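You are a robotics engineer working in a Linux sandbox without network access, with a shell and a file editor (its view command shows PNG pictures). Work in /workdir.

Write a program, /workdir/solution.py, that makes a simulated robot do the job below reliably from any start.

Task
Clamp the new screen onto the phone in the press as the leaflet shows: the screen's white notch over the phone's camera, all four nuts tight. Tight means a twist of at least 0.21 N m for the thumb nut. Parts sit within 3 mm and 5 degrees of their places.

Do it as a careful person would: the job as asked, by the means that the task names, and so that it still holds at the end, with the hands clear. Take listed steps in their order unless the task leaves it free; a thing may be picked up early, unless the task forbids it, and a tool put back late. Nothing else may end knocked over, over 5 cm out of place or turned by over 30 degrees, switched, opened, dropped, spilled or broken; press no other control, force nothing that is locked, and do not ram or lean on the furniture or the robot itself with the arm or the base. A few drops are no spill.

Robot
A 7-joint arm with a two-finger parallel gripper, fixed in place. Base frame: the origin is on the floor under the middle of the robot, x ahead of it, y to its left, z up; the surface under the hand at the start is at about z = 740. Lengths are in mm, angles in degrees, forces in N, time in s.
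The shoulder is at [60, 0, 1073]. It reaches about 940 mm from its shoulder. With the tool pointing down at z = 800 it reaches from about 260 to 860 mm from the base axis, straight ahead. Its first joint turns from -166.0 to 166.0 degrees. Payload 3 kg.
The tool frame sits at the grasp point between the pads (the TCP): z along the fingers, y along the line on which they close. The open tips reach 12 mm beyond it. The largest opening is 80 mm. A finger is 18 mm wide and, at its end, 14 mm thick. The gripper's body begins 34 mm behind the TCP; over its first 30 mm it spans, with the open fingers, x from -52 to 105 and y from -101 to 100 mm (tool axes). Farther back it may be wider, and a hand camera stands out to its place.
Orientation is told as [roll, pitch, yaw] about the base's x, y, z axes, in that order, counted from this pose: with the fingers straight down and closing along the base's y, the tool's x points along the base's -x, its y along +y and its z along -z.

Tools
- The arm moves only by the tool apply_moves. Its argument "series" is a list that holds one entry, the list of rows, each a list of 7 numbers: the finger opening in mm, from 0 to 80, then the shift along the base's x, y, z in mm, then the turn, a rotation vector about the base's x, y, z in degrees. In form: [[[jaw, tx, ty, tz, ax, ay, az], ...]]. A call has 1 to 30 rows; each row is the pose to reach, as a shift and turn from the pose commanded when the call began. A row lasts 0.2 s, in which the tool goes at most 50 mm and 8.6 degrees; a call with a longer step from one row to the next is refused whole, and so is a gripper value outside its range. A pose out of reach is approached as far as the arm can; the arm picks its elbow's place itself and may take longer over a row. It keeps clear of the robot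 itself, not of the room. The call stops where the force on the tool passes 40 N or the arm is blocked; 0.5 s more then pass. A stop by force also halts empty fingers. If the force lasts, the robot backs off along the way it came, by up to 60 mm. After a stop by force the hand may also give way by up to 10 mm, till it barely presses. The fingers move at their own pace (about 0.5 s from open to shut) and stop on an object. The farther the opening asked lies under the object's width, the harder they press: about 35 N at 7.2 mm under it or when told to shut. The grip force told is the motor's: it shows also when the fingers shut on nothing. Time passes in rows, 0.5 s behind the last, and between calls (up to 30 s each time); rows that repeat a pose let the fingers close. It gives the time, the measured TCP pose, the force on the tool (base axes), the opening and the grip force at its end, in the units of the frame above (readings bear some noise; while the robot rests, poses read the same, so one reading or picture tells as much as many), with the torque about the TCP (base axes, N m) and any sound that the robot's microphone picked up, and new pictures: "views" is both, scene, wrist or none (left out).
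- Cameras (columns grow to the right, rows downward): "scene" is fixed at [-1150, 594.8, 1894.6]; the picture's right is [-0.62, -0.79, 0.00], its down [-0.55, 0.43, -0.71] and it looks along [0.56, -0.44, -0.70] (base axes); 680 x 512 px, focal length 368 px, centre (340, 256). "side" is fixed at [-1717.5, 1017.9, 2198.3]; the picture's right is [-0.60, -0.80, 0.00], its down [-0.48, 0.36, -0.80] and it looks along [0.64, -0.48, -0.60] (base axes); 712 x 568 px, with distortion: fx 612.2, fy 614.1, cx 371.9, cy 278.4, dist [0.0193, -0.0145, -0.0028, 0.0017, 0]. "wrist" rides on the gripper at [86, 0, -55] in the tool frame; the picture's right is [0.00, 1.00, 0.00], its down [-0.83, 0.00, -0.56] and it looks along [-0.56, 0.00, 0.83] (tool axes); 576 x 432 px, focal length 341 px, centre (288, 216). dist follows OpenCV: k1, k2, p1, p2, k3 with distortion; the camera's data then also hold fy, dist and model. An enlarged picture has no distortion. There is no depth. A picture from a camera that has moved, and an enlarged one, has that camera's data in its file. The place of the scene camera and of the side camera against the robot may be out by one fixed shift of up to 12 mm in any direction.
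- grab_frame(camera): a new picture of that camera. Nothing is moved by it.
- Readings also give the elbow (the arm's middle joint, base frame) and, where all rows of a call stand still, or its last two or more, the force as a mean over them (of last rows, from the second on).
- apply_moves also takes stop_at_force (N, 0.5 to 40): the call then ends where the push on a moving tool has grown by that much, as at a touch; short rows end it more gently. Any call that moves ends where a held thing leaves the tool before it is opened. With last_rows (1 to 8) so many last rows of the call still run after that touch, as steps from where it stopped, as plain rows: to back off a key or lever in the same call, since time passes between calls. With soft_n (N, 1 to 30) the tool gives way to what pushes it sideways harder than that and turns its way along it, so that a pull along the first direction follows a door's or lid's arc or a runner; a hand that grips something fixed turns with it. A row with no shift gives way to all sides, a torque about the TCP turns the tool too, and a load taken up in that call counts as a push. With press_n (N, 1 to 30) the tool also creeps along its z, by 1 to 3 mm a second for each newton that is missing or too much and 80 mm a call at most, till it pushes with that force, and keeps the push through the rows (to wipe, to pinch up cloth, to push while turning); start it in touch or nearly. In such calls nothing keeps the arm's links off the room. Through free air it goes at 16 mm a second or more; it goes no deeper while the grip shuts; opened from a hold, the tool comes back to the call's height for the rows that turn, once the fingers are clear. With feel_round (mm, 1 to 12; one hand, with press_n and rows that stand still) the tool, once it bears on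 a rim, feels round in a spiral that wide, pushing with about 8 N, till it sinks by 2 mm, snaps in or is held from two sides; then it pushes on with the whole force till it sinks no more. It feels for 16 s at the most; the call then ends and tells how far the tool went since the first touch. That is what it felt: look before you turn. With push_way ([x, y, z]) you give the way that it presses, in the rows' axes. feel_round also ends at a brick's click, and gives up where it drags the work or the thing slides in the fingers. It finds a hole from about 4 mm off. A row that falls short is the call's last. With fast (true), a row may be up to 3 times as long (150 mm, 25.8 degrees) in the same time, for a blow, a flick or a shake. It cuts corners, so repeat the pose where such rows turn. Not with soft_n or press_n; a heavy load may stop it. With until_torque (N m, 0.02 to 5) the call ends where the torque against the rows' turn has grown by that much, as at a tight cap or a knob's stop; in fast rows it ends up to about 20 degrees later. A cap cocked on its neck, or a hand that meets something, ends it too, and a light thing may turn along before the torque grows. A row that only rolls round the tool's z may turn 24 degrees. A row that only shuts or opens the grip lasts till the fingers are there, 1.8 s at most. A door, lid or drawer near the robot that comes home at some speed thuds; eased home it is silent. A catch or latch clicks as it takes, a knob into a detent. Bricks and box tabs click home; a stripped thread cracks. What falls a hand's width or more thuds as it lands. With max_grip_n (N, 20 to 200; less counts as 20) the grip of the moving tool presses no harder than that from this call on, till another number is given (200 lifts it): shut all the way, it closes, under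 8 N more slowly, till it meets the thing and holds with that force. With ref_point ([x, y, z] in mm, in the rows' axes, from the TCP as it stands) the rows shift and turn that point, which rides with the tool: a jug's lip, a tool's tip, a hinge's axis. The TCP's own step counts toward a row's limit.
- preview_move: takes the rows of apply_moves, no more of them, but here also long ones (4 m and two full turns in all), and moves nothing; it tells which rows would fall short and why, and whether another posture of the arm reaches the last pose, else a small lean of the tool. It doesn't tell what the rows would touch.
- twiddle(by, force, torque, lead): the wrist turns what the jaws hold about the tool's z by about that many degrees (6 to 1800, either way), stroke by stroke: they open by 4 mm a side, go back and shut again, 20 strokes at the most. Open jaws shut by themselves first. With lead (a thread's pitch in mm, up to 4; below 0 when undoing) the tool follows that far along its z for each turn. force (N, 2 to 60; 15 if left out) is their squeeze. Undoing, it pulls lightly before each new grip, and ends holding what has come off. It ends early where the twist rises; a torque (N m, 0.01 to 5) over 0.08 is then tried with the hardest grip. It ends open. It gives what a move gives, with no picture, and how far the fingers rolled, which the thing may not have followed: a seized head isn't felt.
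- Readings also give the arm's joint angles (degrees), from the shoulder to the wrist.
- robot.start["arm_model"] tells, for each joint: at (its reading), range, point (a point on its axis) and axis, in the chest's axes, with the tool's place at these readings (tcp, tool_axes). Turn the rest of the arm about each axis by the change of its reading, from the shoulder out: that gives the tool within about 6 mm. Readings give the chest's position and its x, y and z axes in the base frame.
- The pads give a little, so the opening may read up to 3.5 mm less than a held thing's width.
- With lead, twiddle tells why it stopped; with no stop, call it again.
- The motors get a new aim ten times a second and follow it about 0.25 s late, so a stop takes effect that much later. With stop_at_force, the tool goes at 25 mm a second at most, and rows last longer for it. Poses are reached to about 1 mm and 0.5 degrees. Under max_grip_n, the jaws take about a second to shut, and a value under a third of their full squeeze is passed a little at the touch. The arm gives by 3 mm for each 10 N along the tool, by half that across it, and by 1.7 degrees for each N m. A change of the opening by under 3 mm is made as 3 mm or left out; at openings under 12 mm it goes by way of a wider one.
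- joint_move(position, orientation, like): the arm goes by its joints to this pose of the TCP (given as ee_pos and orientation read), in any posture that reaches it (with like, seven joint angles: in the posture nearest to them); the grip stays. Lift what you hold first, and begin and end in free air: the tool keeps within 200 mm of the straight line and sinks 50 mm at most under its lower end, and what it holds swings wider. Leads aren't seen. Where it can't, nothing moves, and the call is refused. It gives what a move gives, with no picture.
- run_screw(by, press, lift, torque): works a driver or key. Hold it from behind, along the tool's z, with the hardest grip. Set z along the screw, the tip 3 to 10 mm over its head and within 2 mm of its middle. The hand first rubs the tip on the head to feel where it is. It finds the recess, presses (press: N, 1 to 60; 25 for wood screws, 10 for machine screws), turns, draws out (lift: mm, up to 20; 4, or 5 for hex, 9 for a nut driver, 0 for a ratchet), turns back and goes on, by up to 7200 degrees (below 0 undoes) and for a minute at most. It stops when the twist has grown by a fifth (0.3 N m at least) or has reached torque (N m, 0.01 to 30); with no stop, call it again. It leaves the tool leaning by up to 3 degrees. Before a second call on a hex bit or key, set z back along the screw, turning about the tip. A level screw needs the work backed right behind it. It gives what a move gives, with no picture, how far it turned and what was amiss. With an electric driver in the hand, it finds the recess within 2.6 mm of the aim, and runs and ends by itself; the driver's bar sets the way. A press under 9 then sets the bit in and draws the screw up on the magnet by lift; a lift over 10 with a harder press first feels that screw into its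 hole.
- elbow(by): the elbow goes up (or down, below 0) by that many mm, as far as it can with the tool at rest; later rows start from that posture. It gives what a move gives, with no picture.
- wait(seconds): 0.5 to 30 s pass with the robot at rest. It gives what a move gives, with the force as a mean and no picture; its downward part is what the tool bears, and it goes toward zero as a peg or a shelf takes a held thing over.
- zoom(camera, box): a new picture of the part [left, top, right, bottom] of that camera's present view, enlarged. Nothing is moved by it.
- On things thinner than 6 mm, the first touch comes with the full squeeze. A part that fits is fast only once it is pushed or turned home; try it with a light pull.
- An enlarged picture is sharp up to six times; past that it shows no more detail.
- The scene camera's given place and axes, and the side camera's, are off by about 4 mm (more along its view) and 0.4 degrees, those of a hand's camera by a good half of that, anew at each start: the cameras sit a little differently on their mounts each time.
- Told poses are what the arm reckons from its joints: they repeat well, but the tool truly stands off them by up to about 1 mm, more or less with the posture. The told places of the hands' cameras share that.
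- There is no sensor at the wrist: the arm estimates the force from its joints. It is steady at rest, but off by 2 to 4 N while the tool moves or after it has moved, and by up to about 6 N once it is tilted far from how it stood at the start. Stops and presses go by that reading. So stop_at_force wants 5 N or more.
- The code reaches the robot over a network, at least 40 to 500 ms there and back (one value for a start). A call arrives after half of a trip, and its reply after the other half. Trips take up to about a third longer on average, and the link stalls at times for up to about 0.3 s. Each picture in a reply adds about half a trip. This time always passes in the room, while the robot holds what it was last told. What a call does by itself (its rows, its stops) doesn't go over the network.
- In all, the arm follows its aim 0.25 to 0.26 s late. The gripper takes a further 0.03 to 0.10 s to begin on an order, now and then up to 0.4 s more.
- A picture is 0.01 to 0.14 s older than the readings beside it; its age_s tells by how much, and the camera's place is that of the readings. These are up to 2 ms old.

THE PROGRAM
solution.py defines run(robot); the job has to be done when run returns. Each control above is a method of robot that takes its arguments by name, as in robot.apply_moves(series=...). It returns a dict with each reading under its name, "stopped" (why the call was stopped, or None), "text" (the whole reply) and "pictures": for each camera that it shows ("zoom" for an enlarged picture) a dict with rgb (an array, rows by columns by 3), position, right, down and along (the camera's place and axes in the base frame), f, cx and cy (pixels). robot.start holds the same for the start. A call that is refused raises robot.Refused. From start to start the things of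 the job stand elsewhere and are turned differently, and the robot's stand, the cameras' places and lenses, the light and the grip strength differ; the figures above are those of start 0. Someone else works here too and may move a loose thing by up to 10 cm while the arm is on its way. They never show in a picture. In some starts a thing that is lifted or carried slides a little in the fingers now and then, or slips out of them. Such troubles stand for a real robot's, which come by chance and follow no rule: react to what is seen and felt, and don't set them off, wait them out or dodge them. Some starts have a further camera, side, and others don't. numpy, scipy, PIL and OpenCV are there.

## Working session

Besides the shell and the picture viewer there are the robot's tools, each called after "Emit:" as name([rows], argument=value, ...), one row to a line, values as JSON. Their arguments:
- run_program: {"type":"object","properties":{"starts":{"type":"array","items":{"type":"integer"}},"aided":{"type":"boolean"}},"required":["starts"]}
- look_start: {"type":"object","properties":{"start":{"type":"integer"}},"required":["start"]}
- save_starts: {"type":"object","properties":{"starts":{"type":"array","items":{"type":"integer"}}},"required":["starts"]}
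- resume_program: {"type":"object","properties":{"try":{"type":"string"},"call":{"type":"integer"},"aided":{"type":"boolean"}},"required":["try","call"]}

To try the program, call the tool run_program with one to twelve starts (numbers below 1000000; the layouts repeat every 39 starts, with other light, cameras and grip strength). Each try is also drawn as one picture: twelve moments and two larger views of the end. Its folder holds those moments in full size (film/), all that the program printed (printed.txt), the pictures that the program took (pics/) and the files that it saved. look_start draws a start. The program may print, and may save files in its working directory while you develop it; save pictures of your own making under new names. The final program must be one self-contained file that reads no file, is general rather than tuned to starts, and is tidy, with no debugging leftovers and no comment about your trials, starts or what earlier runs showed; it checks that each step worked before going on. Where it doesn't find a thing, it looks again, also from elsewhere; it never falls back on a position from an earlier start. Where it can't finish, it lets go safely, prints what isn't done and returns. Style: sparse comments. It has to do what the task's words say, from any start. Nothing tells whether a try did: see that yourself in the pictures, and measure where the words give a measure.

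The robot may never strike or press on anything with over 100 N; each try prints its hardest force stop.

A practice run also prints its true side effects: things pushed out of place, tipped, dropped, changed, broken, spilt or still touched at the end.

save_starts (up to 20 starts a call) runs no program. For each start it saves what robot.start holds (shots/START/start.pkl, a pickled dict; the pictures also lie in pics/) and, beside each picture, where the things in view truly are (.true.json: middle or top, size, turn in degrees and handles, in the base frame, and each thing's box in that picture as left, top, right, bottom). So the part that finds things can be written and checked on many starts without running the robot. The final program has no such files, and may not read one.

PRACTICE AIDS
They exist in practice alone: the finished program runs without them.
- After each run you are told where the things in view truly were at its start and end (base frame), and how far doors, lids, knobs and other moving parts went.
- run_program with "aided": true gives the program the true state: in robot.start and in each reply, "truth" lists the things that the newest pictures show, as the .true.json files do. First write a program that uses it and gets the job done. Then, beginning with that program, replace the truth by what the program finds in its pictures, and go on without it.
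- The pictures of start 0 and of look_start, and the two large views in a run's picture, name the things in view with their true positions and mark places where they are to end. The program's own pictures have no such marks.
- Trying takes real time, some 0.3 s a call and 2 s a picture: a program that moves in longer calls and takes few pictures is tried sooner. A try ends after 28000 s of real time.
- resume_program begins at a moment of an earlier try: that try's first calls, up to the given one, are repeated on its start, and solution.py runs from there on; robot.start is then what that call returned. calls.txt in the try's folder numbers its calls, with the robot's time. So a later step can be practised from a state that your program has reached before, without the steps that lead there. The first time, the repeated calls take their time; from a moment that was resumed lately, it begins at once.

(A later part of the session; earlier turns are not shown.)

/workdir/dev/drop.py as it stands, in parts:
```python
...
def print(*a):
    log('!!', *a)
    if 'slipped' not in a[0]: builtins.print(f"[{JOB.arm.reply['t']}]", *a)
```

Emit:
run_program(starts=[29,30,31,32,33,34,35,36,37,38])

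```text
start 29: the program ran to its end; ended at 1355 s after 443 calls; force stops 0; side effects: none; picture: runs/051_start29/film.png
truly, at the start (base frame, mm): press base middle [275.0, 589.0, 773.0], turned -42.0 degrees; corner guide middle [327.0, 400.0, 756.0], turned -132.0 degrees; corner guide middle [118.0, 430.0, 756.0], turned 113.0 degrees; corner guide middle [20.0, 707.0, 756.0], turned 140.0 degrees; corner guide middle [-94.0, 637.0, 756.0], turned -98.0 degrees; screenless phone middle [151.0, 750.0, 750.0], turned 58.0 degrees; new screen middle [95.0, 654.0, 755.0], turned -45.0 degrees; rubber press pad middle [460.0, 149.0, 751.0], turned -157.0 degrees; clamp bridge middle [219.0, 332.0, 762.0], turned 138.0 degrees; clamp bridge middle [351.0, 192.0, 762.0], turned 94.0 degrees; thumb nut middle [570.0, 305.0, 753.0], turned 65.0 degrees; thumb nut middle [512.0, 298.0, 753.0], turned -49.0 degrees; thumb nut middle [578.0, 375.0, 753.0], turned -96.0 degrees; thumb nut middle [425.0, 292.0, 753.0], turned 63.0 degrees
truly, at the end (base frame, mm): press base middle [274.0, 588.0, 773.0], turned -42.0 degrees; corner guide middle [338.0, 568.0, 768.0], turned -42.0 degrees; corner guide middle [210.0, 607.0, 768.0], turned 138.0 degrees; corner guide middle [300.0, 526.0, 768.0], turned -132.0 degrees; corner guide middle [248.0, 650.0, 768.0], turned 47.0 degrees; screenless phone middle [274.0, 588.0, 762.0], turned -42.0 degrees; new screen middle [275.0, 587.0, 768.0], turned -42.0 degrees; rubber press pad middle [274.0, 588.0, 774.0], turned -42.0 degrees; clamp bridge middle [293.0, 570.0, 774.0], turned 138.0 degrees; clamp bridge middle [255.0, 605.0, 774.0], turned 138.0 degrees; thumb nut middle [322.0, 601.0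, 797.0], turned 86.0 degrees; thumb nut middle [265.0, 539.0, 797.0], turned -29.0 degrees; thumb nut middle [283.0, 636.0, 797.0], turned -68.0 degrees; thumb nut middle [227.0, 574.0, 797.0], turned 87.0 degrees; grey work mat middle [248.0, 502.0, 747.0], turned -45.0 degrees; screen press leaflet middle [524.0, 688.0, 873.0], turned -46.0 degrees
The screen is clamped and all four nuts are tight.

start 30: the program ran to its end; ended at 1386 s after 446 calls; force stops 0; side effects: none; picture: runs/051_start30/film.png
truly, at the start (base frame, mm): press base middle [356.0, 494.0, 773.0], turned -36.0 degrees; corner guide middle [-17.0, 590.0, 756.0], turned 11.0 degrees; corner guide middle [-49.0, 692.0, 753.0], turned -115.0 degrees; corner guide middle [228.0, 466.0, 756.0], turned 82.0 degrees; corner guide middle [154.0, 520.0, 756.0], turned -175.0 degrees; screenless phone middle [235.0, 769.0, 750.0], turned -144.0 degrees; new screen middle [202.0, 619.0, 755.0], turned -45.0 degrees; rubber press pad middle [611.0, 354.0, 751.0], turned -144.0 degrees; clamp bridge middle [476.0, 390.0, 762.0], turned -107.0 degrees; clamp bridge middle [515.0, 97.0, 762.0], turned -135.0 degrees; thumb nut middle [665.0, 231.0, 753.0], turned -54.0 degrees; thumb nut middle [445.0, 217.0, 753.0], turned -95.0 degrees; thumb nut middle [523.0, 266.0, 753.0], turned 73.0 degrees; thumb nut middle [639.0, 177.0, 753.0], turned -153.0 degrees; grey work mat middle [354.0, 467.0, 747.0], turned -45.0 degrees
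truly, at the end (base frame, mm): press base middle [355.0, 494.0, 773.0], turned -35.0 degrees; corner guide middle [422.0, 483.0, 768.0], turned -37.0 degrees; corner guide middle [289.0, 505.0, 768.0], turned 144.0 degrees; corner guide middle [322.0, 552.0, 768.0], turned 55.0 degrees; corner guide middle [388.0, 436.0, 768.0], turned -125.0 degrees; screenless phone middle [355.0, 494.0, 762.0], turned -35.0 degrees; new screen middle [356.0, 495.0, 768.0], turned -35.0 degrees; rubber press pad middle [356.0, 494.0, 774.0], turned -35.0 degrees; clamp bridge middle [377.0, 480.0, 774.0], turned -35.0 degrees; clamp bridge middle [334.0, 509.0, 774.0], turned -35.0 degrees; thumb nut middle [358.0, 543.0, 797.0], turned -12.0 degrees; thumb nut middle [401.0, 513.0, 797.0], turned -102.0 degrees; thumb nut middle [310.0, 475.0, 797.0], turned 103.0 degrees; thumb nut middle [352.0, 445.0, 797.0], turned -118.0 degrees; grey work mat middle [354.0, 467.0, 747.0], turned -45.0 degrees; screen press leaflet middle [600.0, 700.0, 873.0], turned -45.0 degrees
Trying again: the screen was not seen in its seat.
The screen is clamped and all four nuts are tight.

start 31: the program ran to its end; ended at 1478 s after 435 calls; force stops 0; side effects: none; picture: runs/051_start31/film.png
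truly, at the start (base frame, mm): press base middle [343.0, 373.0, 773.0], turned 141.0 degrees; corner guide middle [99.0, 588.0, 756.0], turned 153.0 degrees; corner guide middle [266.0, 288.0, 756.0], turned -130.0 degrees; corner guide middle [84.0, 686.0, 756.0], turned -98.0 degrees; corner guide middle [18.0, 505.0, 756.0], turned -72.0 degrees; screenless phone middle [315.0, 588.0, 750.0], turned -79.0 degrees; new screen middle [202.0, 548.0, 755.0], turned -45.0 degrees; rubber press pad middle [639.0, 92.0, 751.0], turned -127.0 degrees; clamp bridge middle [428.0, 228.0, 762.0], turned -29.0 degrees; clamp bridge middle [536.0, 303.0, 762.0], turned 63.0 degrees; thumb nut middle [482.0, 51.0, 753.0], turned -116.0 degrees; thumb nut middle [698.0, 251.0, 753.0], turned 36.0 degrees; thumb nut middle [587.0, 201.0, 753.0], turned -10.0 degrees; thumb nut middle [447.0, 126.0, 753.0], turned -170.0 degrees; grey work mat middle [354.0, 396.0, 747.0], turned -45.0 degrees
truly, at the end (base frame, mm): press base middle [342.0, 372.0, 773.0], turned 141.0 degrees; corner guide middle [277.0, 388.0, 768.0], turned 140.0 degrees; corner guide middle [407.0, 356.0, 768.0], turned -39.0 degrees; corner guide middle [313.0, 433.0, 768.0], turned 50.0 degrees; corner guide middle [371.0, 311.0, 768.0], turned -129.0 degrees; screenless phone middle [341.0, 372.0, 762.0], turned -39.0 degrees; new screen middle [343.0, 371.0, 768.0], turned -40.0 degrees; rubber press pad middle [342.0, 373.0, 774.0], turned -39.0 degrees; clamp bridge middle [362.0, 356.0, 774.0], turned -39.0 degrees; clamp bridge middle [322.0, 388.0, 774.0], turned 141.0 degrees; thumb nut middle [389.0, 388.0, 797.0], turned -92.0 degrees; thumb nut middle [335.0, 323.0, 797.0], turned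 58.0 degrees; thumb nut middle [348.0, 421.0, 797.0], turned 13.0 degrees; thumb nut middle [295.0, 356.0, 797.0], turned -143.0 degrees; grey work mat middle [354.0, 396.0, 747.0], turned -45.0 degrees; screen press leaflet middle [616.0, 589.0, 873.0], turned -37.0 degrees
The screen is clamped and all four nuts are tight.

start 32: the program ran to its end; ended at 1456 s after 467 calls; force stops 0; side effects: none; picture: runs/051_start32/film.png
truly, at the start (base frame, mm): press base middle [576.0, 165.0, 773.0], turned -64.0 degrees; corner guide middle [437.0, 157.0, 756.0], turned 75.0 degrees; corner guide middle [419.0, 591.0, 756.0], turned 177.0 degrees; corner guide middle [467.0, 503.0, 756.0], turned -53.0 degrees; corner guide middle [359.0, 615.0, 754.0], turned -176.0 degrees; screenless phone middle [630.0, 516.0, 750.0], turned -3.0 degrees; new screen middle [530.0, 395.0, 755.0], turned -90.0 degrees; rubber press pad middle [607.0, -157.0, 751.0], turned 97.0 degrees; clamp bridge middle [429.0, 261.0, 762.0], turned 39.0 degrees; clamp bridge middle [439.0, -61.0, 762.0], turned 125.0 degrees; thumb nut middle [399.0, -217.0, 753.0], turned -117.0 degrees; thumb nut middle [604.0, -19.0, 753.0], turned -84.0 degrees; thumb nut middle [415.0, -136.0, 753.0], turned 76.0 degrees; thumb nut middle [540.0, -240.0, 753.0], turned 73.0 degrees; grey work mat middle [530.0, 180.0, 747.0], turned -90.0 degrees
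truly, at the end (base frame, mm): press base middle [575.0, 165.0, 773.0], turned -64.0 degrees; corner guide middle [576.0, 98.0, 768.0], turned -152.0 degrees; corner guide middle [522.0, 207.0, 768.0], turned 116.0 degrees; corner guide middle [573.0, 232.0, 768.0], turned 24.0 degrees; corner guide middle [627.0, 123.0, 768.0], turned -64.0 degrees; screenless phone middle [574.0, 164.0, 762.0], turned 116.0 degrees; new screen middle [575.0, 165.0, 768.0], turned 116.0 degrees; rubber press pad middle [574.0, 165.0, 774.0], turned -64.0 degrees; clamp bridge middle [586.0, 141.0, 774.0], turned -63.0 degrees; clamp bridge middle [563.0, 188.0, 774.0], turned 116.0 degrees; thumb nut middle [525.0, 169.0, 797.0], turned -72.0 degrees; thumb nut middle [624.0, 160.0, 797.0], turned -76.0 degrees; thumb nut middle [601.0, 207.0, 797.0], turned 110.0 degrees; thumb nut middle [549.0, 123.0, 797.0], turned 88.0 degrees; grey work mat middle [530.0, 180.0, 747.0], turned -90.0 degrees; screen press leaflet middle [839.0, 225.0, 873.0], turned -92.0 degrees
Trying again: the corner guide is not where it was.
The screen is clamped and all four nuts are tight.

start 33: the program ran to its end; ended at 1362 s after 480 calls; force stops 0; side effects: none; picture: runs/051_start33/film.png
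truly, at the start (base frame, mm): press base middle [391.0, 609.0, 773.0], turned 90.0 degrees; corner guide middle [11.0, 790.0, 756.0], turned 99.0 degrees; corner guide middle [-76.0, 761.0, 756.0], turned 105.0 degrees; corner guide middle [139.0, 836.0, 756.0], turned -129.0 degrees; corner guide middle [174.0, 513.0, 756.0], turned -143.0 degrees; screenless phone middle [222.0, 792.0, 750.0], turned 143.0 degrees; new screen middle [166.0, 725.0, 755.0], turned -45.0 degrees; rubber press pad middle [467.0, 421.0, 751.0], turned 11.0 degrees; clamp bridge middle [293.0, 390.0, 762.0], turned -151.0 degrees; clamp bridge middle [546.0, 240.0, 762.0], turned -102.0 degrees; thumb nut middle [569.0, 475.0, 753.0], turned -151.0 degrees; thumb nut middle [378.0, 304.0, 753.0], turned -55.0 degrees; thumb nut middle [484.0, 204.0, 753.0], turned 150.0 degrees; thumb nut middle [634.0, 332.0, 753.0], turned -27.0 degrees; grey work mat middle [318.0, 573.0, 747.0], turned -45.0 degrees
truly, at the end (base frame, mm): press base middle [391.0, 608.0, 773.0], turned 90.0 degrees; corner guide middle [362.0, 669.0, 768.0], turned 90.0 degrees; corner guide middle [419.0, 669.0, 768.0], turned 0.0 degrees; corner guide middle [419.0, 548.0, 768.0], turned -90.0 degrees; corner guide middle [362.0, 548.0, 768.0], turned -180.0 degrees; screenless phone middle [391.0, 609.0, 762.0], turned -90.0 degrees; new screen middle [391.0, 608.0, 768.0], turned -90.0 degrees; rubber press pad middle [390.0, 608.0, 774.0], turned 91.0 degrees; clamp bridge middle [391.0, 583.0, 774.0], turned 90.0 degrees; clamp bridge middle [390.0, 635.0, 774.0], turned -90.0 degrees; thumb nut middle [433.0, 583.0, 797.0], turned -152.0 degrees; thumb nut middle [348.0, 634.0, 797.0], turned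 -58.0 degrees; thumb nut middle [349.0, 582.0, 797.0], turned -173.0 degrees; thumb nut middle [432.0, 635.0, 797.0], turned -29.0 degrees; screen press leaflet middle [574.0, 780.0, 873.0], turned -56.0 degrees; grey work mat middle [318.0, 573.0, 747.0], turned -45.0 degrees
Trying again: the corner guide has moved in the fingers.
The screen is clamped and all four nuts are tight.

start 34: the program ran to its end; ended at 1634 s after 519 calls; force stops 0; side effects: none; picture: runs/051_start34/film.png
truly, at the start (base frame, mm): press base middle [663.0, -234.0, 773.0], turned -54.0 degrees; corner guide middle [880.0, -46.0, 756.0], turned 115.0 degrees; corner guide middle [710.0, -86.0, 756.0], turned 68.0 degrees; corner guide middle [805.0, 132.0, 755.0], turned -27.0 degrees; corner guide middle [589.0, -118.0, 756.0], turned -132.0 degrees; screenless phone middle [834.0, -205.0, 750.0], turned -131.0 degrees; new screen middle [760.0, -131.0, 755.0], turned -135.0 degrees; rubber press pad middle [557.0, -511.0, 751.0], turned 14.0 degrees; clamp bridge middle [407.0, -288.0, 762.0], turned -87.0 degrees; clamp bridge middle [427.0, -419.0, 762.0], turned 18.0 degrees; thumb nut middle [416.0, -595.0, 753.0], turned 98.0 degrees; thumb nut middle [251.0, -521.0, 753.0], turned -45.0 degrees; thumb nut middle [292.0, -424.0, 753.0], turned 138.0 degrees; thumb nut middle [235.0, -476.0, 753.0], turned -36.0 degrees
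truly, at the end (base frame, mm): press base middle [662.0, -234.0, 773.0], turned -54.0 degrees; corner guide middle [650.0, -168.0, 768.0], turned 36.0 degrees; corner guide middle [720.0, -267.0, 768.0], turned -53.0 degrees; corner guide middle [604.0, -201.0, 768.0], turned 125.0 degrees; corner guide middle [674.0, -300.0, 768.0], turned -145.0 degrees; screenless phone middle [662.0, -234.0, 762.0], turned 125.0 degrees; new screen middle [661.0, -235.0, 768.0], turned 126.0 degrees; rubber press pad middle [662.0, -234.0, 774.0], turned -54.0 degrees; clamp bridge middle [647.0, -213.0, 774.0], turned -54.0 degrees; clamp bridge middle [677.0, -255.0, 774.0], turned 126.0 degrees; thumb nut middle [643.0, -279.0, 797.0], turned 92.0 degrees; thumb nut middle [612.0, -237.0, 797.0], turned -6.0 degrees; thumb nut middle [681.0, -188.0, 797.0], turned 157.0 degrees; thumb nut middle [711.0, -230.0, 797.0], turned 9.0 degrees; grey work mat middle [608.0, -283.0, 747.0], turned -135.0 degrees; screen press leaflet middle [796.0, -522.0, 873.0], turned -136.0 degrees
Trying again: the hand could not get where it was sent.
Trying again: the clamp bridge slipped out of the fingers.
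Trying again: the thumb nut slipped out of the fingers.
Trying again: the thumb nut slipped out of the fingers.
The screen is clamped and all four nuts are tight.

start 35: the program ran to its end; ended at 1380 s after 437 calls; force stops 0; side effects: none; picture: runs/051_start35/film.png
truly, at the start (base frame, mm): press base middle [501.0, 191.0, 773.0], turned -180.0 degrees; corner guide middle [358.0, 33.0, 756.0], turned 73.0 degrees; corner guide middle [454.0, 588.0, 756.0], turned -119.0 degrees; corner guide middle [376.0, 125.0, 756.0], turned 43.0 degrees; corner guide middle [456.0, 528.0, 756.0], turned 112.0 degrees; screenless phone middle [649.0, 340.0, 750.0], turned -93.0 degrees; new screen middle [530.0, 395.0, 755.0], turned -90.0 degrees; rubber press pad middle [653.0, -121.0, 751.0], turned 3.0 degrees; clamp bridge middle [558.0, 45.0, 762.0], turned 7.0 degrees; clamp bridge middle [379.0, -206.0, 762.0], turned -177.0 degrees; thumb nut middle [540.0, -121.0, 753.0], turned 109.0 degrees; thumb nut middle [473.0, -54.0, 753.0], turned 89.0 degrees; thumb nut middle [656.0, -51.0, 753.0], turned -86.0 degrees; thumb nut middle [384.0, -58.0, 753.0], turned -45.0 degrees; grey work mat middle [530.0, 180.0, 747.0], turned -90.0 degrees
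truly, at the end (base frame, mm): press base middle [500.0, 192.0, 773.0], turned -180.0 degrees; corner guide middle [439.0, 220.0, 768.0], turned 90.0 degrees; corner guide middle [439.0, 163.0, 768.0], turned -180.0 degrees; corner guide middle [561.0, 220.0, 768.0], turned 3.0 degrees; corner guide middle [561.0, 163.0, 768.0], turned -90.0 degrees; screenless phone middle [501.0, 191.0, 762.0], turned 180.0 degrees; new screen middle [501.0, 191.0, 768.0], turned 180.0 degrees; rubber press pad middle [501.0, 191.0, 774.0], turned 0.0 degrees; clamp bridge middle [475.0, 192.0, 774.0], turned 0.0 degrees; clamp bridge middle [527.0, 191.0, 774.0], turned 0.0 degrees; thumb nut middle [526.0, 234.0, 797.0], turned 126.0 degrees; thumb nut middle [474.0, 150.0, 797.0], turned 104.0 degrees; thumb nut middle [474.0, 234.0, 797.0], turned -61.0 degrees; thumb nut middle [526.0, 150.0, 797.0], turned -27.0 degrees; grey work mat middle [530.0, 180.0, 747.0], turned -90.0 degrees; screen press leaflet middle [840.0, 222.0, 873.0], turned -93.0 degrees
The screen is clamped and all four nuts are tight.

start 36: the program ran to its end; ended at 1543 s after 526 calls; force stops 0; side effects: none; picture: runs/051_start36/film.png
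truly, at the start (base frame, mm): press base middle [383.0, 603.0, 773.0], turned -111.0 degrees; corner guide middle [272.0, 458.0, 756.0], turned 127.0 degrees; corner guide middle [2.0, 799.0, 755.0], turned 110.0 degrees; corner guide middle [77.0, 818.0, 756.0], turned -59.0 degrees; corner guide middle [165.0, 611.0, 756.0], turned 122.0 degrees; screenless phone middle [293.0, 786.0, 750.0], turned -59.0 degrees; new screen middle [202.0, 689.0, 755.0], turned -45.0 degrees; rubber press pad middle [606.0, 477.0, 751.0], turned -46.0 degrees; clamp bridge middle [434.0, 236.0, 762.0], turned 68.0 degrees; clamp bridge middle [672.0, 251.0, 759.0], turned -89.0 degrees; thumb nut middle [507.0, 419.0, 753.0], turned -88.0 degrees; thumb nut middle [634.0, 318.0, 753.0], turned 59.0 degrees; thumb nut middle [546.0, 151.0, 753.0], turned -105.0 degrees; thumb nut middle [583.0, 184.0, 753.0], turned 46.0 degrees; grey work mat middle [354.0, 537.0, 747.0], turned -45.0 degrees
truly, at the end (base frame, mm): press base middle [383.0, 603.0, 773.0], turned -111.0 degrees; corner guide middle [378.0, 670.0, 768.0], turned 69.0 degrees; corner guide middle [432.0, 649.0, 768.0], turned -19.0 degrees; corner guide middle [388.0, 536.0, 768.0], turned -112.0 degrees; corner guide middle [334.0, 556.0, 768.0], turned 159.0 degrees; screenless phone middle [383.0, 602.0, 762.0], turned -112.0 degrees; new screen middle [384.0, 601.0, 768.0], turned -111.0 degrees; rubber press pad middle [383.0, 602.0, 774.0], turned -111.0 degrees; clamp bridge middle [392.0, 627.0, 774.0], turned -110.0 degrees; clamp bridge middle [373.0, 579.0, 774.0], turned 69.0 degrees; thumb nut middle [353.0, 642.0, 797.0], turned -74.0 degrees; thumb nut middle [334.0, 593.0, 797.0], turned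 73.0 degrees; thumb nut middle [431.0, 612.0, 797.0], turned -92.0 degrees; thumb nut middle [412.0, 563.0, 797.0], turned 66.0 degrees; grey work mat middle [354.0, 537.0, 747.0], turned -45.0 degrees; screen press leaflet middle [606.0, 756.0, 873.0], turned -32.0 degrees
Trying again: the fingers did not get hold of the corner guide.
Trying again: the corner guide has moved in the fingers.
Trying again: the phone slipped out of the fingers.
Trying again: the phone has moved in the fingers.
The screen is clamped and all four nuts are tight.

start 37: the program ran to its end; ended at 1441 s after 484 calls; force stops 0; side effects: none; picture: runs/051_start37/film.png
truly, at the start (base frame, mm): press base middle [321.0, 546.0, 773.0], turned 50.0 degrees; corner guide middle [208.0, 445.0, 756.0], turned 83.0 degrees; corner guide middle [-16.0, 835.0, 756.0], turned -172.0 degrees; corner guide middle [137.0, 651.0, 756.0], turned 64.0 degrees; corner guide middle [104.0, 688.0, 756.0], turned -18.0 degrees; screenless phone middle [359.0, 706.0, 750.0], turned -42.0 degrees; new screen middle [166.0, 725.0, 755.0], turned -45.0 degrees; rubber press pad middle [584.0, 464.0, 751.0], turned 89.0 degrees; clamp bridge middle [330.0, 381.0, 762.0], turned 160.0 degrees; clamp bridge middle [410.0, 314.0, 762.0], turned 168.0 degrees; thumb nut middle [625.0, 363.0, 753.0], turned 169.0 degrees; thumb nut middle [482.0, 378.0, 753.0], turned 137.0 degrees; thumb nut middle [595.0, 276.0, 753.0], turned -19.0 degrees; thumb nut middle [530.0, 193.0, 753.0], turned -126.0 degrees; grey work mat middle [318.0, 573.0, 747.0], turned -45.0 degrees
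truly, at the end (base frame, mm): press base middle [321.0, 545.0, 773.0], turned 50.0 degrees; corner guide middle [338.0, 610.0, 768.0], turned 51.0 degrees; corner guide middle [260.0, 518.0, 768.0], turned 141.0 degrees; corner guide middle [382.0, 573.0, 768.0], turned -40.0 degrees; corner guide middle [303.0, 480.0, 768.0], turned -130.0 degrees; screenless phone middle [321.0, 546.0, 762.0], turned -130.0 degrees; new screen middle [321.0, 545.0, 768.0], turned -130.0 degrees; rubber press pad middle [322.0, 546.0, 774.0], turned 50.0 degrees; clamp bridge middle [305.0, 525.0, 774.0], turned -130.0 degrees; clamp bridge middle [338.0, 565.0, 774.0], turned -130.0 degrees; thumb nut middle [370.0, 538.0, 797.0], turned 133.0 degrees; thumb nut middle [272.0, 552.0, 797.0], turned 136.0 degrees; thumb nut middle [306.0, 592.0, 797.0], turned 9.0 degrees; thumb nut middle [336.0, 498.0, 797.0], turned -89.0 degrees; grey work mat middle [318.0, 573.0, 747.0], turned -45.0 degrees; screen press leaflet middle [566.0, 786.0, 873.0], turned -55.0 degrees
Trying again: the phone slipped out of the fingers.
Trying again: the phone is not where it was.
Trying again: the thumb nut slipped out of the fingers.
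The screen is clamped and all four nuts are tight.

start 38: the program ran to its end; ended at 1318 s after 451 calls; force stops 2, the hardest at 40 N; side effects: none; picture: runs/051_start38/film.png
truly, at the start (base frame, mm): press base middle [653.0, 226.0, 773.0], turned -10.0 degrees; corner guide middle [433.0, 161.0, 756.0], turned -114.0 degrees; corner guide middle [456.0, 101.0, 756.0], turned 119.0 degrees; corner guide middle [471.0, 522.0, 756.0], turned -39.0 degrees; corner guide middle [519.0, 475.0, 756.0], turned -146.0 degrees; screenless phone middle [690.0, 425.0, 750.0], turned -14.0 degrees; new screen middle [580.0, 395.0, 755.0], turned -90.0 degrees; rubber press pad middle [662.0, -94.0, 751.0], turned 84.0 degrees; clamp bridge middle [573.0, 18.0, 762.0], turned -29.0 degrees; clamp bridge middle [550.0, -65.0, 762.0], turned -93.0 degrees; thumb nut middle [625.0, -210.0, 753.0], turned 64.0 degrees; thumb nut middle [437.0, -126.0, 753.0], turned 15.0 degrees; thumb nut middle [437.0, -215.0, 753.0], turned 163.0 degrees; thumb nut middle [597.0, -150.0, 753.0], turned 165.0 degrees; grey work mat middle [580.0, 180.0, 747.0], turned -90.0 degrees
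truly, at the end (base frame, mm): press base middle [652.0, 226.0, 773.0], turned -10.0 degrees; corner guide middle [587.0, 209.0, 768.0], turned 170.0 degrees; corner guide middle [597.0, 265.0, 768.0], turned 80.0 degrees; corner guide middle [707.0, 187.0, 768.0], turned -100.0 degrees; corner guide middle [717.0, 244.0, 768.0], turned -10.0 degrees; screenless phone middle [652.0, 226.0, 762.0], turned -10.0 degrees; new screen middle [653.0, 226.0, 768.0], turned -10.0 degrees; rubber press pad middle [652.0, 226.0, 774.0], turned -10.0 degrees; clamp bridge middle [626.0, 231.0, 774.0], turned -10.0 degrees; clamp bridge middle [678.0, 221.0, 774.0], turned -10.0 degrees; thumb nut middle [619.0, 189.0, 797.0], turned 76.0 degrees; thumb nut middle [634.0, 272.0, 797.0], turned 39.0 degrees; thumb nut middle [685.0, 263.0, 797.0], turned -176.0 degrees; thumb nut middle [670.0, 180.0, 797.0], turned 170.0 degrees; grey work mat middle [580.0, 180.0, 747.0], turned -90.0 degrees; screen press leaflet middle [908.0, 196.0, 873.0], turned -98.0 degrees
Trying again: the press pad is not where it was.
The screen is clamped and all four nuts are tight.
```

```bash
cd /workdir && md5sum solution.py tmp/final_051.py && ls runs/051_start38 runs/051_start38/film && head -5 runs/051_start38/calls.txt | cut -c1-250 && grep -n -i "stop\|force" runs/051_start38/calls.txt | grep -vi "stop_at_force" | cut -c1-260 | head -30; for k in 29 30 31 32 33 34 35 36 37 38; do echo "== $k"; cat runs/051_start$k/printed.txt; done
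```

```text
3128c9eca1571a85024e5f10da796f4d  solution.py
3128c9eca1571a85024e5f10da796f4d  tmp/final_051.py
runs/051_start38:
calls.txt
film
film.png
pics
printed.txt
solution.py

runs/051_start38/film:
00_0s.png
01_45s.png
02_73s.png
03_113s.png
04_162s.png
05_231s.png
06_288s.png
07_404s.png
08_705s.png
09_1022s.png
10_1158s.png
11_1318s.png
1 0.5 s preview_move
2 3.7 s apply_moves
3 3.8 s zoom
4 4.0 s preview_move
5 7.6 s apply_moves
== 29
The screen is clamped and all four nuts are tight.
== 30
Trying again: the screen was not seen in its seat.
The screen is clamped and all four nuts are tight.
== 31
The screen is clamped and all four nuts are tight.
== 32
Trying again: the corner guide is not where it was.
The screen is clamped and all four nuts are tight.
== 33
Trying again: the corner guide has moved in the fingers.
The screen is clamped and all four nuts are tight.
== 34
Trying again: the hand could not get where it was sent.
Trying again: the clamp bridge slipped out of the fingers.
Trying again: the thumb nut slipped out of the fingers.
Trying again: the thumb nut slipped out of the fingers.
The screen is clamped and all four nuts are tight.
== 35
The screen is clamped and all four nuts are tight.
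== 36
Trying again: the fingers did not get hold of the corner guide.
Trying again: the corner guide has moved in the fingers.
Trying again: the phone slipped out of the fingers.
Trying again: the phone has moved in the fingers.
The screen is clamped and all four nuts are tight.
== 37
Trying again: the phone slipped out of the fingers.
Trying again: the phone is not where it was.
Trying again: the thumb nut slipped out of the fingers.
The screen is clamped and all four nuts are tight.
== 38
Trying again: the press pad is not where it was.
The screen is clamped and all four nuts are tight.
```

View /workdir/runs/051_start38/film.png

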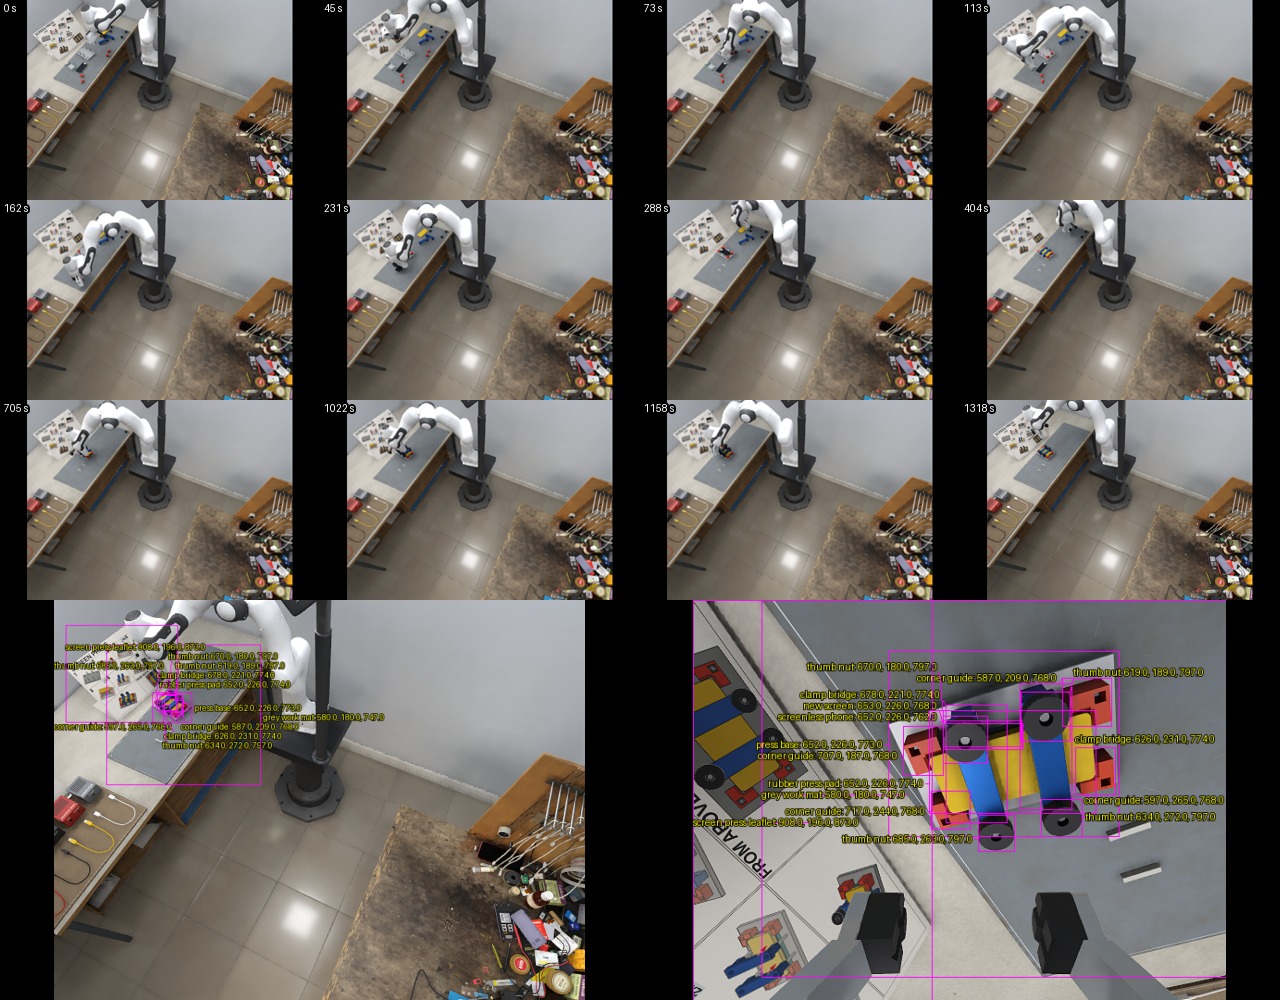

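```bash
cd /workdir && python3 - <<'E'
import numpy as np
# base, guides x4, phone, screen, pad, bridges x2, nuts x4 (x, y, yaw) from the end truths of run 051
R={
29:[(274,588,-42),(338,568,-42),(210,607,138),(300,526,-132),(248,650,47),(274,588,-42),(275,587,-42),(274,588,-42),(293,570,138),(255,605,138),(322,601,0),(265,539,0),(283,636,0),(227,574,0)],
30:[(355,494,-35),(422,483,-37),(289,505,144),(322,552,55),(388,436,-125),(355,494,-35),(356,495,-35),(356,494,-35),(377,480,-35),(334,509,-35),(358,543,0),(401,513,0),(310,475,0),(352,445,0)],
31:[(342,372,141),(277,388,140),(407,356,-39),(313,433,50),(371,311,-129),(341,372,-39),(343,371,-40),(342,373,-39),(362,356,-39),(322,388,141),(389,388,0),(335,323,0),(348,421,0),(295,356,0)],
32:[(575,165,-64),(576,98,-152),(522,207,116),(573,232,24),(627,123,-64),(574,164,116),(575,165,116),(574,165,-64),(586,141,-63),(563,188,116),(525,169,0),(624,160,0),(601,207,0),(549,123,0)],
33:[(391,608,90),(362,669,90),(419,669,0),(419,548,-90),(362,548,-180),(391,609,-90),(391,608,-90),(390,608,91),(391,583,90),(390,635,-90),(433,583,0),(348,634,0),(349,582,0),(432,635,0)],
34:[(662,-234,-54),(650,-168,36),(720,-267,-53),(604,-201,125),(674,-300,-145),(662,-234,125),(661,-235,126),(662,-234,-54),(647,-213,-54),(677,-255,126),(643,-279,0),(612,-237,0),(681,-188,0),(711,-230,0)],
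35:[(500,192,-180),(439,220,90),(439,163,-180),(561,220,3),(561,163,-90),(501,191,180),(501,191,180),(501,191,0),(475,192,0),(527,191,0),(526,234,0),(474,150,0),(474,234,0),(526,150,0)],
36:[(383,603,-111),(378,670,69),(432,649,-19),(388,536,-112),(334,556,159),(383,602,-112),(384,601,-111),(383,602,-111),(392,627,-110),(373,579,69),(353,642,0),(334,593,0),(431,612,0),(412,563,0)],
37:[(321,545,50),(338,610,51),(260,518,141),(382,573,-40),(303,480,-130),(321,546,-130),(321,545,-130),(322,546,50),(305,525,-130),(338,565,-130),(370,538,0),(272,552,0),(306,592,0),(336,498,0)],
38:[(652,226,-10),(587,209,170),(597,265,80),(707,187,-100),(717,244,-10),(652,226,-10),(653,226,-10),(652,226,-10),(626,231,-10),(678,221,-10),(619,189,0),(634,272,0),(685,263,0),(670,180,0)]}
w=lambda a,p:(a+p/2)%p-p/2
for k,r in R.items():
    r=np.array(r,float); z=(r[:,0]+1j*r[:,1]-r[0,0]-1j*r[0,1])*np.exp(-1j*np.radians(r[0,2])); a=r[:,2]-r[0,2]
    q=np.abs(z.real)+1j*np.abs(z.imag)
    want=np.array([0]+[60.6+28.6j]*4+[0]*3+[26]*2+[26+42j]*4)
    d=np.abs(q-want)
    ga=w(a[1:5]-(np.degrees(np.angle(np.sign(z[1:5].real)+1j*np.sign(z[1:5].imag)))-45),360)
    print(k,'guides %.1f mm %d deg | phone %.1f screen %.1f (vs phone %.1f, %d deg) pad %.1f | bridges %.1f | nuts %.1f | yaw max %d'%(d[1:5].max(),abs(ga).max(),d[5],d[6],abs(z[6]-z[5]),w(a[6]-a[5],360),d[7],d[8:10].max(),d[10:].max(),abs(w(a[5:10],180)).max()))
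E
cut -d' ' -f4- runs/051_start38/calls.txt | sort | uniq -c | sort -rn | cut -c1-200; awk '$2>255 && $2<330' runs/051_start38/calls.txt | tr '\n' ';' | cut -c1-1800; echo; ls runs/051_start38/pics | wc -l
```

```text
29 guides 0.7 mm 1 deg | phone 0.0 screen 1.4 (vs phone 1.4, 0 deg) pad 0.0 | bridges 0.7 | nuts 1.0 | yaw max 0
30 guides 1.0 mm 2 deg | phone 0.0 screen 1.4 (vs phone 1.4, 0 deg) pad 1.0 | bridges 1.2 | nuts 0.8 | yaw max 0
31 guides 0.6 mm 1 deg | phone 1.0 screen 1.4 (vs phone 2.2, -1 deg) pad 1.0 | bridges 0.4 | nuts 0.8 | yaw max 1
32 guides 1.1 mm 2 deg | phone 1.4 screen 0.0 (vs phone 1.4, 0 deg) pad 1.0 | bridges 0.7 | nuts 1.3 | yaw max 1
33 guides 0.8 mm 0 deg | phone 1.0 screen 0.0 (vs phone 1.0, 0 deg) pad 1.0 | bridges 1.4 | nuts 1.4 | yaw max 1
34 guides 1.1 mm 1 deg | phone 0.0 screen 1.4 (vs phone 1.4, 1 deg) pad 0.0 | bridges 0.3 | nuts 1.0 | yaw max 1
35 guides 0.7 mm 3 deg | phone 1.4 screen 1.4 (vs phone 0.0, 0 deg) pad 1.4 | bridges 1.4 | nuts 0.0 | yaw max 0
36 guides 0.9 mm 2 deg | phone 1.0 screen 2.2 (vs phone 1.4, 1 deg) pad 1.0 | bridges 0.7 | nuts 1.1 | yaw max 1
37 guides 1.0 mm 1 deg | phone 1.0 screen 0.0 (vs phone 1.0, 0 deg) pad 1.4 | bridges 0.7 | nuts 0.5 | yaw max 0
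38 guides 0.7 mm 0 deg | phone 0.0 screen 1.0 (vs phone 1.0, 0 deg) pad 0.0 | bridges 0.6 | nuts 0.3 | yaw max 0
    259 apply_moves
     99 zoom
     73 preview_move
     20 twiddle
166 257.5 s apply_moves;167 257.6 s zoom;168 257.8 s preview_move;169 262.8 s apply_moves;170 264.2 s apply_moves;171 264.3 s zoom;172 264.5 s preview_move;173 268.5 s apply_moves;174 268.6 s zoom;175 268.8 s preview_move;176 272.8 s apply_moves;177 272.9 s zoom;178 281.9 s preview_move;179 284.7 s apply_moves;180 284.8 s zoom;181 285.9 s apply_moves;182 288.1 s apply_moves;183 289.9 s apply_moves;184 291.8 s apply_moves;185 292.4 s apply_moves;186 294.3 s preview_move;187 299.1 s apply_moves;188 299.9 s apply_moves;189 300.0 s zoom;190 300.3 s zoom;191 303.0 s apply_moves;192 306.2 s apply_moves;193 308.0 s apply_moves;194 309.4 s apply_moves;195 310.8 s apply_moves;196 310.9 s zoom;197 311.1 s preview_move;198 314.3 s apply_moves;199 314.4 s zoom;200 316.3 s preview_move;201 319.3 s apply_moves;202 319.4 s zoom;203 320.5 s apply_moves;204 322.7 s apply_moves;205 324.5 s apply_moves;206 325.7 s apply_moves;207 327.1 s apply_moves;208 328.4 s preview_move;

204
```

```bash
cd /workdir && python3 - <<'E'
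from PIL import Image, ImageDraw
out=Image.new('RGB',(5*400,2*300))
for i,k in enumerate(range(29,39)):
    im=Image.open(f'runs/051_start{k}/film.png').convert('RGB')
    w,h=im.size
    c=im.crop((w//2+50,600,w-50,h)).resize((400,300))
    ImageDraw.Draw(c).text((4,4),str(k),fill=(255,255,255))
    out.paste(c,(i%5*400,i//5*300))
out.save('tmp/ends_051.png')
E
cat dev/tq.py | head -30; cat dev/hooks.py | head -70
```

```text
import re,glob,sys
for f in sorted(glob.glob(f'runs/{sys.argv[1]}_*/log.txt')):
    L=open(f).read().split('\n'); out=[]; grip=None; on=False
    for l in L:
        m=re.search(r'gripped:.* w \S+ (\S+)',l)
        if m: grip=m.group(1)
        if l.startswith('torque'): out.append('| T'+l.split()[1])
        m=re.search(r'fingers rolled: (\S+) \| strokes: (\d+)',l)
        if m: out.append(f"r{float(m.group(1)):.0f}/{m.group(2)}"+('R' if 'rose' in l else '')+('!'+l.split('sound')[1][:30] if 'sound' in l else ''))
        m=re.search(r'nut: match.* yaw (\S+)',l)
        if m: out.append('y'+m.group(1))
    print(f.split('/')[1][4:],grip,' '.join(out))


import pickle, time, builtins
np.set_printoptions(precision=2, suppress=True, legacy='1.25')
JOB = None
LOG = open('log.txt', 'w', buffering=1)
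def log(*a): builtins.print(*a, file=LOG)
def print(*a):
    log('!!', *a); builtins.print(f"[{JOB.arm.reply['t']}]", *a)
def note(tag, a=None, b=None, c=None):
    arm = JOB.arm; t = arm.reply['t']
    if tag == 'parts':
        log(f"{t} parts:", ' '.join(f"{x.shape.name.split()[-1]}{x.middle.round().astype(int).tolist()}{x.match:.2f}" + (f"/{tilt(x.pose):.0f}" if tilt(x.pose) > 3 else '') for x in a))
    elif tag == 'plan':
        g = b.grasp
        log(f"{t} PLAN {a.shape.name} cost {b.cost:.1f}", *(() if g is None else ('tips', apply(g.tool, (0, 0, 12)), 'pitch', round(180 - tilt(g.tool)), 'tilt', round(180 - tilt(a.pose @ g.tool)), 'open', b[2], 'twist', round(twist(a.pose @ g.tool)), 'wd', round(wrist_distance(a.pose @ g.tool)))))
    elif tag == 'zoom':
        global TRUTH, ZOOMS
        TRUTH = a.get('truth') or []; ZOOMS += 1
        if ZOOMS == 1: log(list(a))
    elif tag == 'text':
        log(f"{t}", a)
    elif b is None:
        log(f"{t}   {tag}: off", arm.tool[:3, 3] - a[:3, 3], rotvec(arm.tool[:3, :3] @ a[:3, :3].T), 'F', arm.reply['force'], 'w', arm.width, arm.reply['grasp_force'], 'q7', arm.reply['joint angles'][6], (arm.reply['stopped'] or '')[:70])
    else:
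        log(f"{t}   {tag}: match {a.match:.2f} at", a.middle, 'moved', a.middle - b.middle, rotvec(a.pose[:3, :3] @ b.pose[:3, :3].T), truth_of(a), f'#{ZOOMS}')
TRUTH, ZOOMS = [], 0
def truth_of(a):
    near = [x for x in TRUTH if a.shape.name.split()[-1] == x['name'].split()[-1] and np.linalg.norm(a.middle - x['centre']) < 25]
    return 'err %s yaw %d tilt %d' % (a.middle - near[0]['centre'], near[0]['yaw'], near[0]['tilt']) if near else ''

SHAPES = {s.name: s for s in (GUIDE, PHONE, SCREEN, PAD, BRIDGE, NUT, BASE, MAT, LEAFLET, RESTS)}
def save_state(job, name):
    f = lambda x: x and (x.shape.name, x.pose, x.match)
    pickle.dump(dict(mat=f(job.mat), leaflet=f(job.leaflet), rests=f(job.rests), base=f(job.base), held=f(job.held), held_width=job.held_width,
                     loose=list(map(f, job.loose)), built=list(map(f, job.built)), mount=job.arm.mount, jaw=job.arm.jaw, lens=job.arm.lens, t=job.arm.reply['t']), open(name, 'wb'))
    log('saved', name, job.arm.reply['t'])
def load_state(robot, name):
    global JOB
    d = pickle.load(open(name, 'rb')); g = lambda x: x and Thing(SHAPES[x[0]], x[1], x[2])
    robot.start['pictures'] = {'wrist': dict(rgb=np.zeros((432, 576, 3)), f=d['lens'][1], cx=288, cy=216)}
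    JOB = job = Job(robot)
    job.mat, job.base, job.held = (g(d[k]) for k in ('mat', 'base', 'held')); job.leaflet, job.rests = map(g, d['fixtures'] if 'fixtures' in d else (d['leaflet'], d['rests']))
    job.loose, job.built, job.held_width = list(map(g, d['loose'])), list(map(g, d['built'])), d['held_width']
    job.arm.mount[:] = d['mount']; job.arm.jaw = d['jaw']
    return job
_init, _install = Bench.__init__, Job.install
def init(self, robot):
    global JOB
    JOB = self; _init(self, robot)
def install(self, shape, seats):
    save_state(self, f'state{len(self.built)}.pkl'); return _install(self, shape, seats)
Job.__init__, Job.install = init, install

_note = Arm.note
def anote(self, reply, aim=None):
    s = reply.get('stopped') or ''
    if s and 'twist' not in s: log(f"{reply['t']}     stop: {s[:110]}", reply['ee_pos'], reply['force'])
    for l in reply.get('text', '').split('\n'):
        if l.startswith('sound') or 'heard' in l: log(f"{reply['t']}     {l[:150]}")
    _note(self, reply, aim)
Arm.note = anote

def can_follow(self, path):
    samples = path[::-1][::len(path) // 30 + 1][::-1]
    text = self.robot.preview_move(series=self.rows(samples))["text"]
    ok = "would fall short: row" not in text
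    if not ok: log(f"{self.reply['t']}     preview ({len(samples)} rows, q {self.reply['joint angles']}, twist {twist(path[0]):.0f}->{twist(path[-1]):.0f}):", text[:420].replace('\n', ' | '))
    return ok
Arm.can_follow = can_follow
```

View /workdir/tmp/ends_051.png

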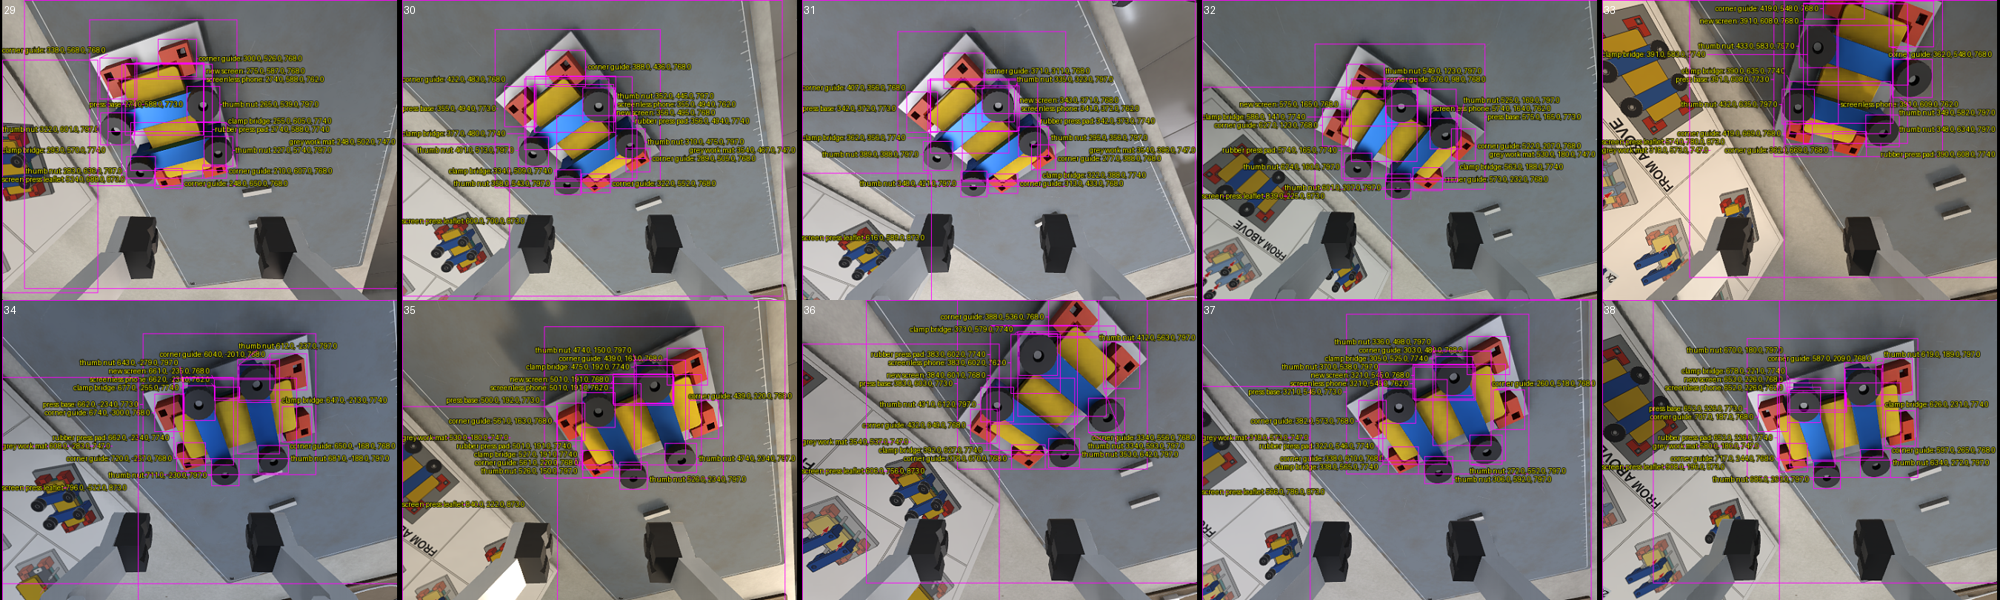

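```bash
cd /workdir && cat dev/h3.py; cat build.sh; cat dev/brief.sh; grep -h "stop:" runs/0{34,35,37,46,50}_*/log.txt | sed 's/^[0-9. ]*//' | cut -c1-60 | sed 's/[0-9.-]\+/N/g' | sort | uniq -c | sort -rn | head; grep -c . runs/051_start38/calls.txt; awk '{print $4}' runs/051_start38/calls.txt | cut -c1 | tr -d '\n'
```

```text
_run = run
def run(robot):
    try:
        _run(robot)
    finally:
        save_state(JOB, 'end.pkl')
cat src/a_geometry.py src/b_vision.py src/c_arm.py src/d_plan.py src/e_job.py "$@" > solution.py
# usage: brief.sh run  -> notable lines of each try
for d in runs/$1_*; do echo "== $d"; grep -E "^!!|UNWIND|SLIP|ASIDE|nopath|short|preview|stop: .*40 N|park:|felt|RESULT|heard|sound" $d/log.txt | grep -v "^[0-9.]* ee_pos" | cut -c1-${2:-200}; done
     36 stop: stopped in row N: the force on the tool changed by as
     26 stop: stopped in row N: it sank and bears again, or is held 
      8 stop: stopped in row N: the held thing left the tool; the co
      4 stop: stopped in row N: the held thing left the tool; the c
      3 stop: stopped in row N: the force on the tool passed its li
      2 stop: stopped in row N: the force on the tool passed its lim
451
pazpazpazpazpazpazpazpazpazpazpazpazaaaaapazzaaaaazpazpazaaaaapazzaaaaazpazpazaaaaapaazzaaaaaazpazpazaaaaapaazzaaaaazpazpazaaaaapazzaaaaaazpazpazaaaaapazzaaaaazpaazpazpaazpazpazpazaaaaapaazzaaaaazpazpazaaaaapazzaaaaaazpazpazaaaaapazzaaaaaazpazpazaaaaapazzaatazpaazatapaazatapazaapaazpazaaaaapaazzaatazpaazatapaazatapazaapaazpazaaaaapaazzaatazpaazatapaazatapazaapaazpazaaaaapaazzaatazpaazatapaazatapazaapazatapazatapazatapazatapazatapazatapazatapazataa
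```

```bash
cd /workdir && diff -r src tmp/src_051 && sh build.sh dev/hooks.py dev/h3.py && echo built
```

```text
built
```

Emit:
run_program(starts=[38], aided=true)

```text
start 38: the program ran to its end; ended at 1297 s after 437 calls; force stops 1, the hardest at 40 N; side effects: none; picture: runs/052_start38/film.png
truly, at the start (base frame, mm): press base middle [653.0, 226.0, 773.0], turned -10.0 degrees; corner guide middle [433.0, 161.0, 756.0], turned -114.0 degrees; corner guide middle [456.0, 101.0, 756.0], turned 119.0 degrees; corner guide middle [471.0, 522.0, 756.0], turned -39.0 degrees; corner guide middle [519.0, 475.0, 756.0], turned -146.0 degrees; screenless phone middle [690.0, 425.0, 750.0], turned -14.0 degrees; new screen middle [580.0, 395.0, 755.0], turned -90.0 degrees; rubber press pad middle [662.0, -94.0, 751.0], turned 84.0 degrees; clamp bridge middle [573.0, 18.0, 762.0], turned -29.0 degrees; clamp bridge middle [550.0, -65.0, 762.0], turned -93.0 degrees; thumb nut middle [625.0, -210.0, 753.0], turned 64.0 degrees; thumb nut middle [437.0, -126.0, 753.0], turned 15.0 degrees; thumb nut middle [437.0, -215.0, 753.0], turned 163.0 degrees; thumb nut middle [597.0, -150.0, 753.0], turned 165.0 degrees; grey work mat middle [580.0, 180.0, 747.0], turned -90.0 degrees
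truly, at the end (base frame, mm): press base middle [652.0, 226.0, 773.0], turned -11.0 degrees; corner guide middle [587.0, 209.0, 768.0], turned 169.0 degrees; corner guide middle [598.0, 265.0, 768.0], turned 80.0 degrees; corner guide middle [707.0, 187.0, 768.0], turned -101.0 degrees; corner guide middle [717.0, 243.0, 768.0], turned -10.0 degrees; screenless phone middle [653.0, 225.0, 762.0], turned -11.0 degrees; new screen middle [652.0, 226.0, 768.0], turned -11.0 degrees; rubber press pad middle [653.0, 226.0, 774.0], turned -11.0 degrees; clamp bridge middle [627.0, 230.0, 774.0], turned -11.0 degrees; clamp bridge middle [678.0, 221.0, 774.0], turned -10.0 degrees; thumb nut middle [685.0, 262.0, 797.0], turned 88.0 degrees; thumb nut middle [634.0, 272.0, 797.0], turned 35.0 degrees; thumb nut middle [619.0, 189.0, 797.0], turned 172.0 degrees; thumb nut middle [670.0, 180.0, 797.0], turned 174.0 degrees; grey work mat middle [580.0, 180.0, 747.0], turned -90.0 degrees; screen press leaflet middle [908.0, 196.0, 873.0], turned -98.0 degrees
[1297.0] The screen is clamped and all four nuts are tight.
```

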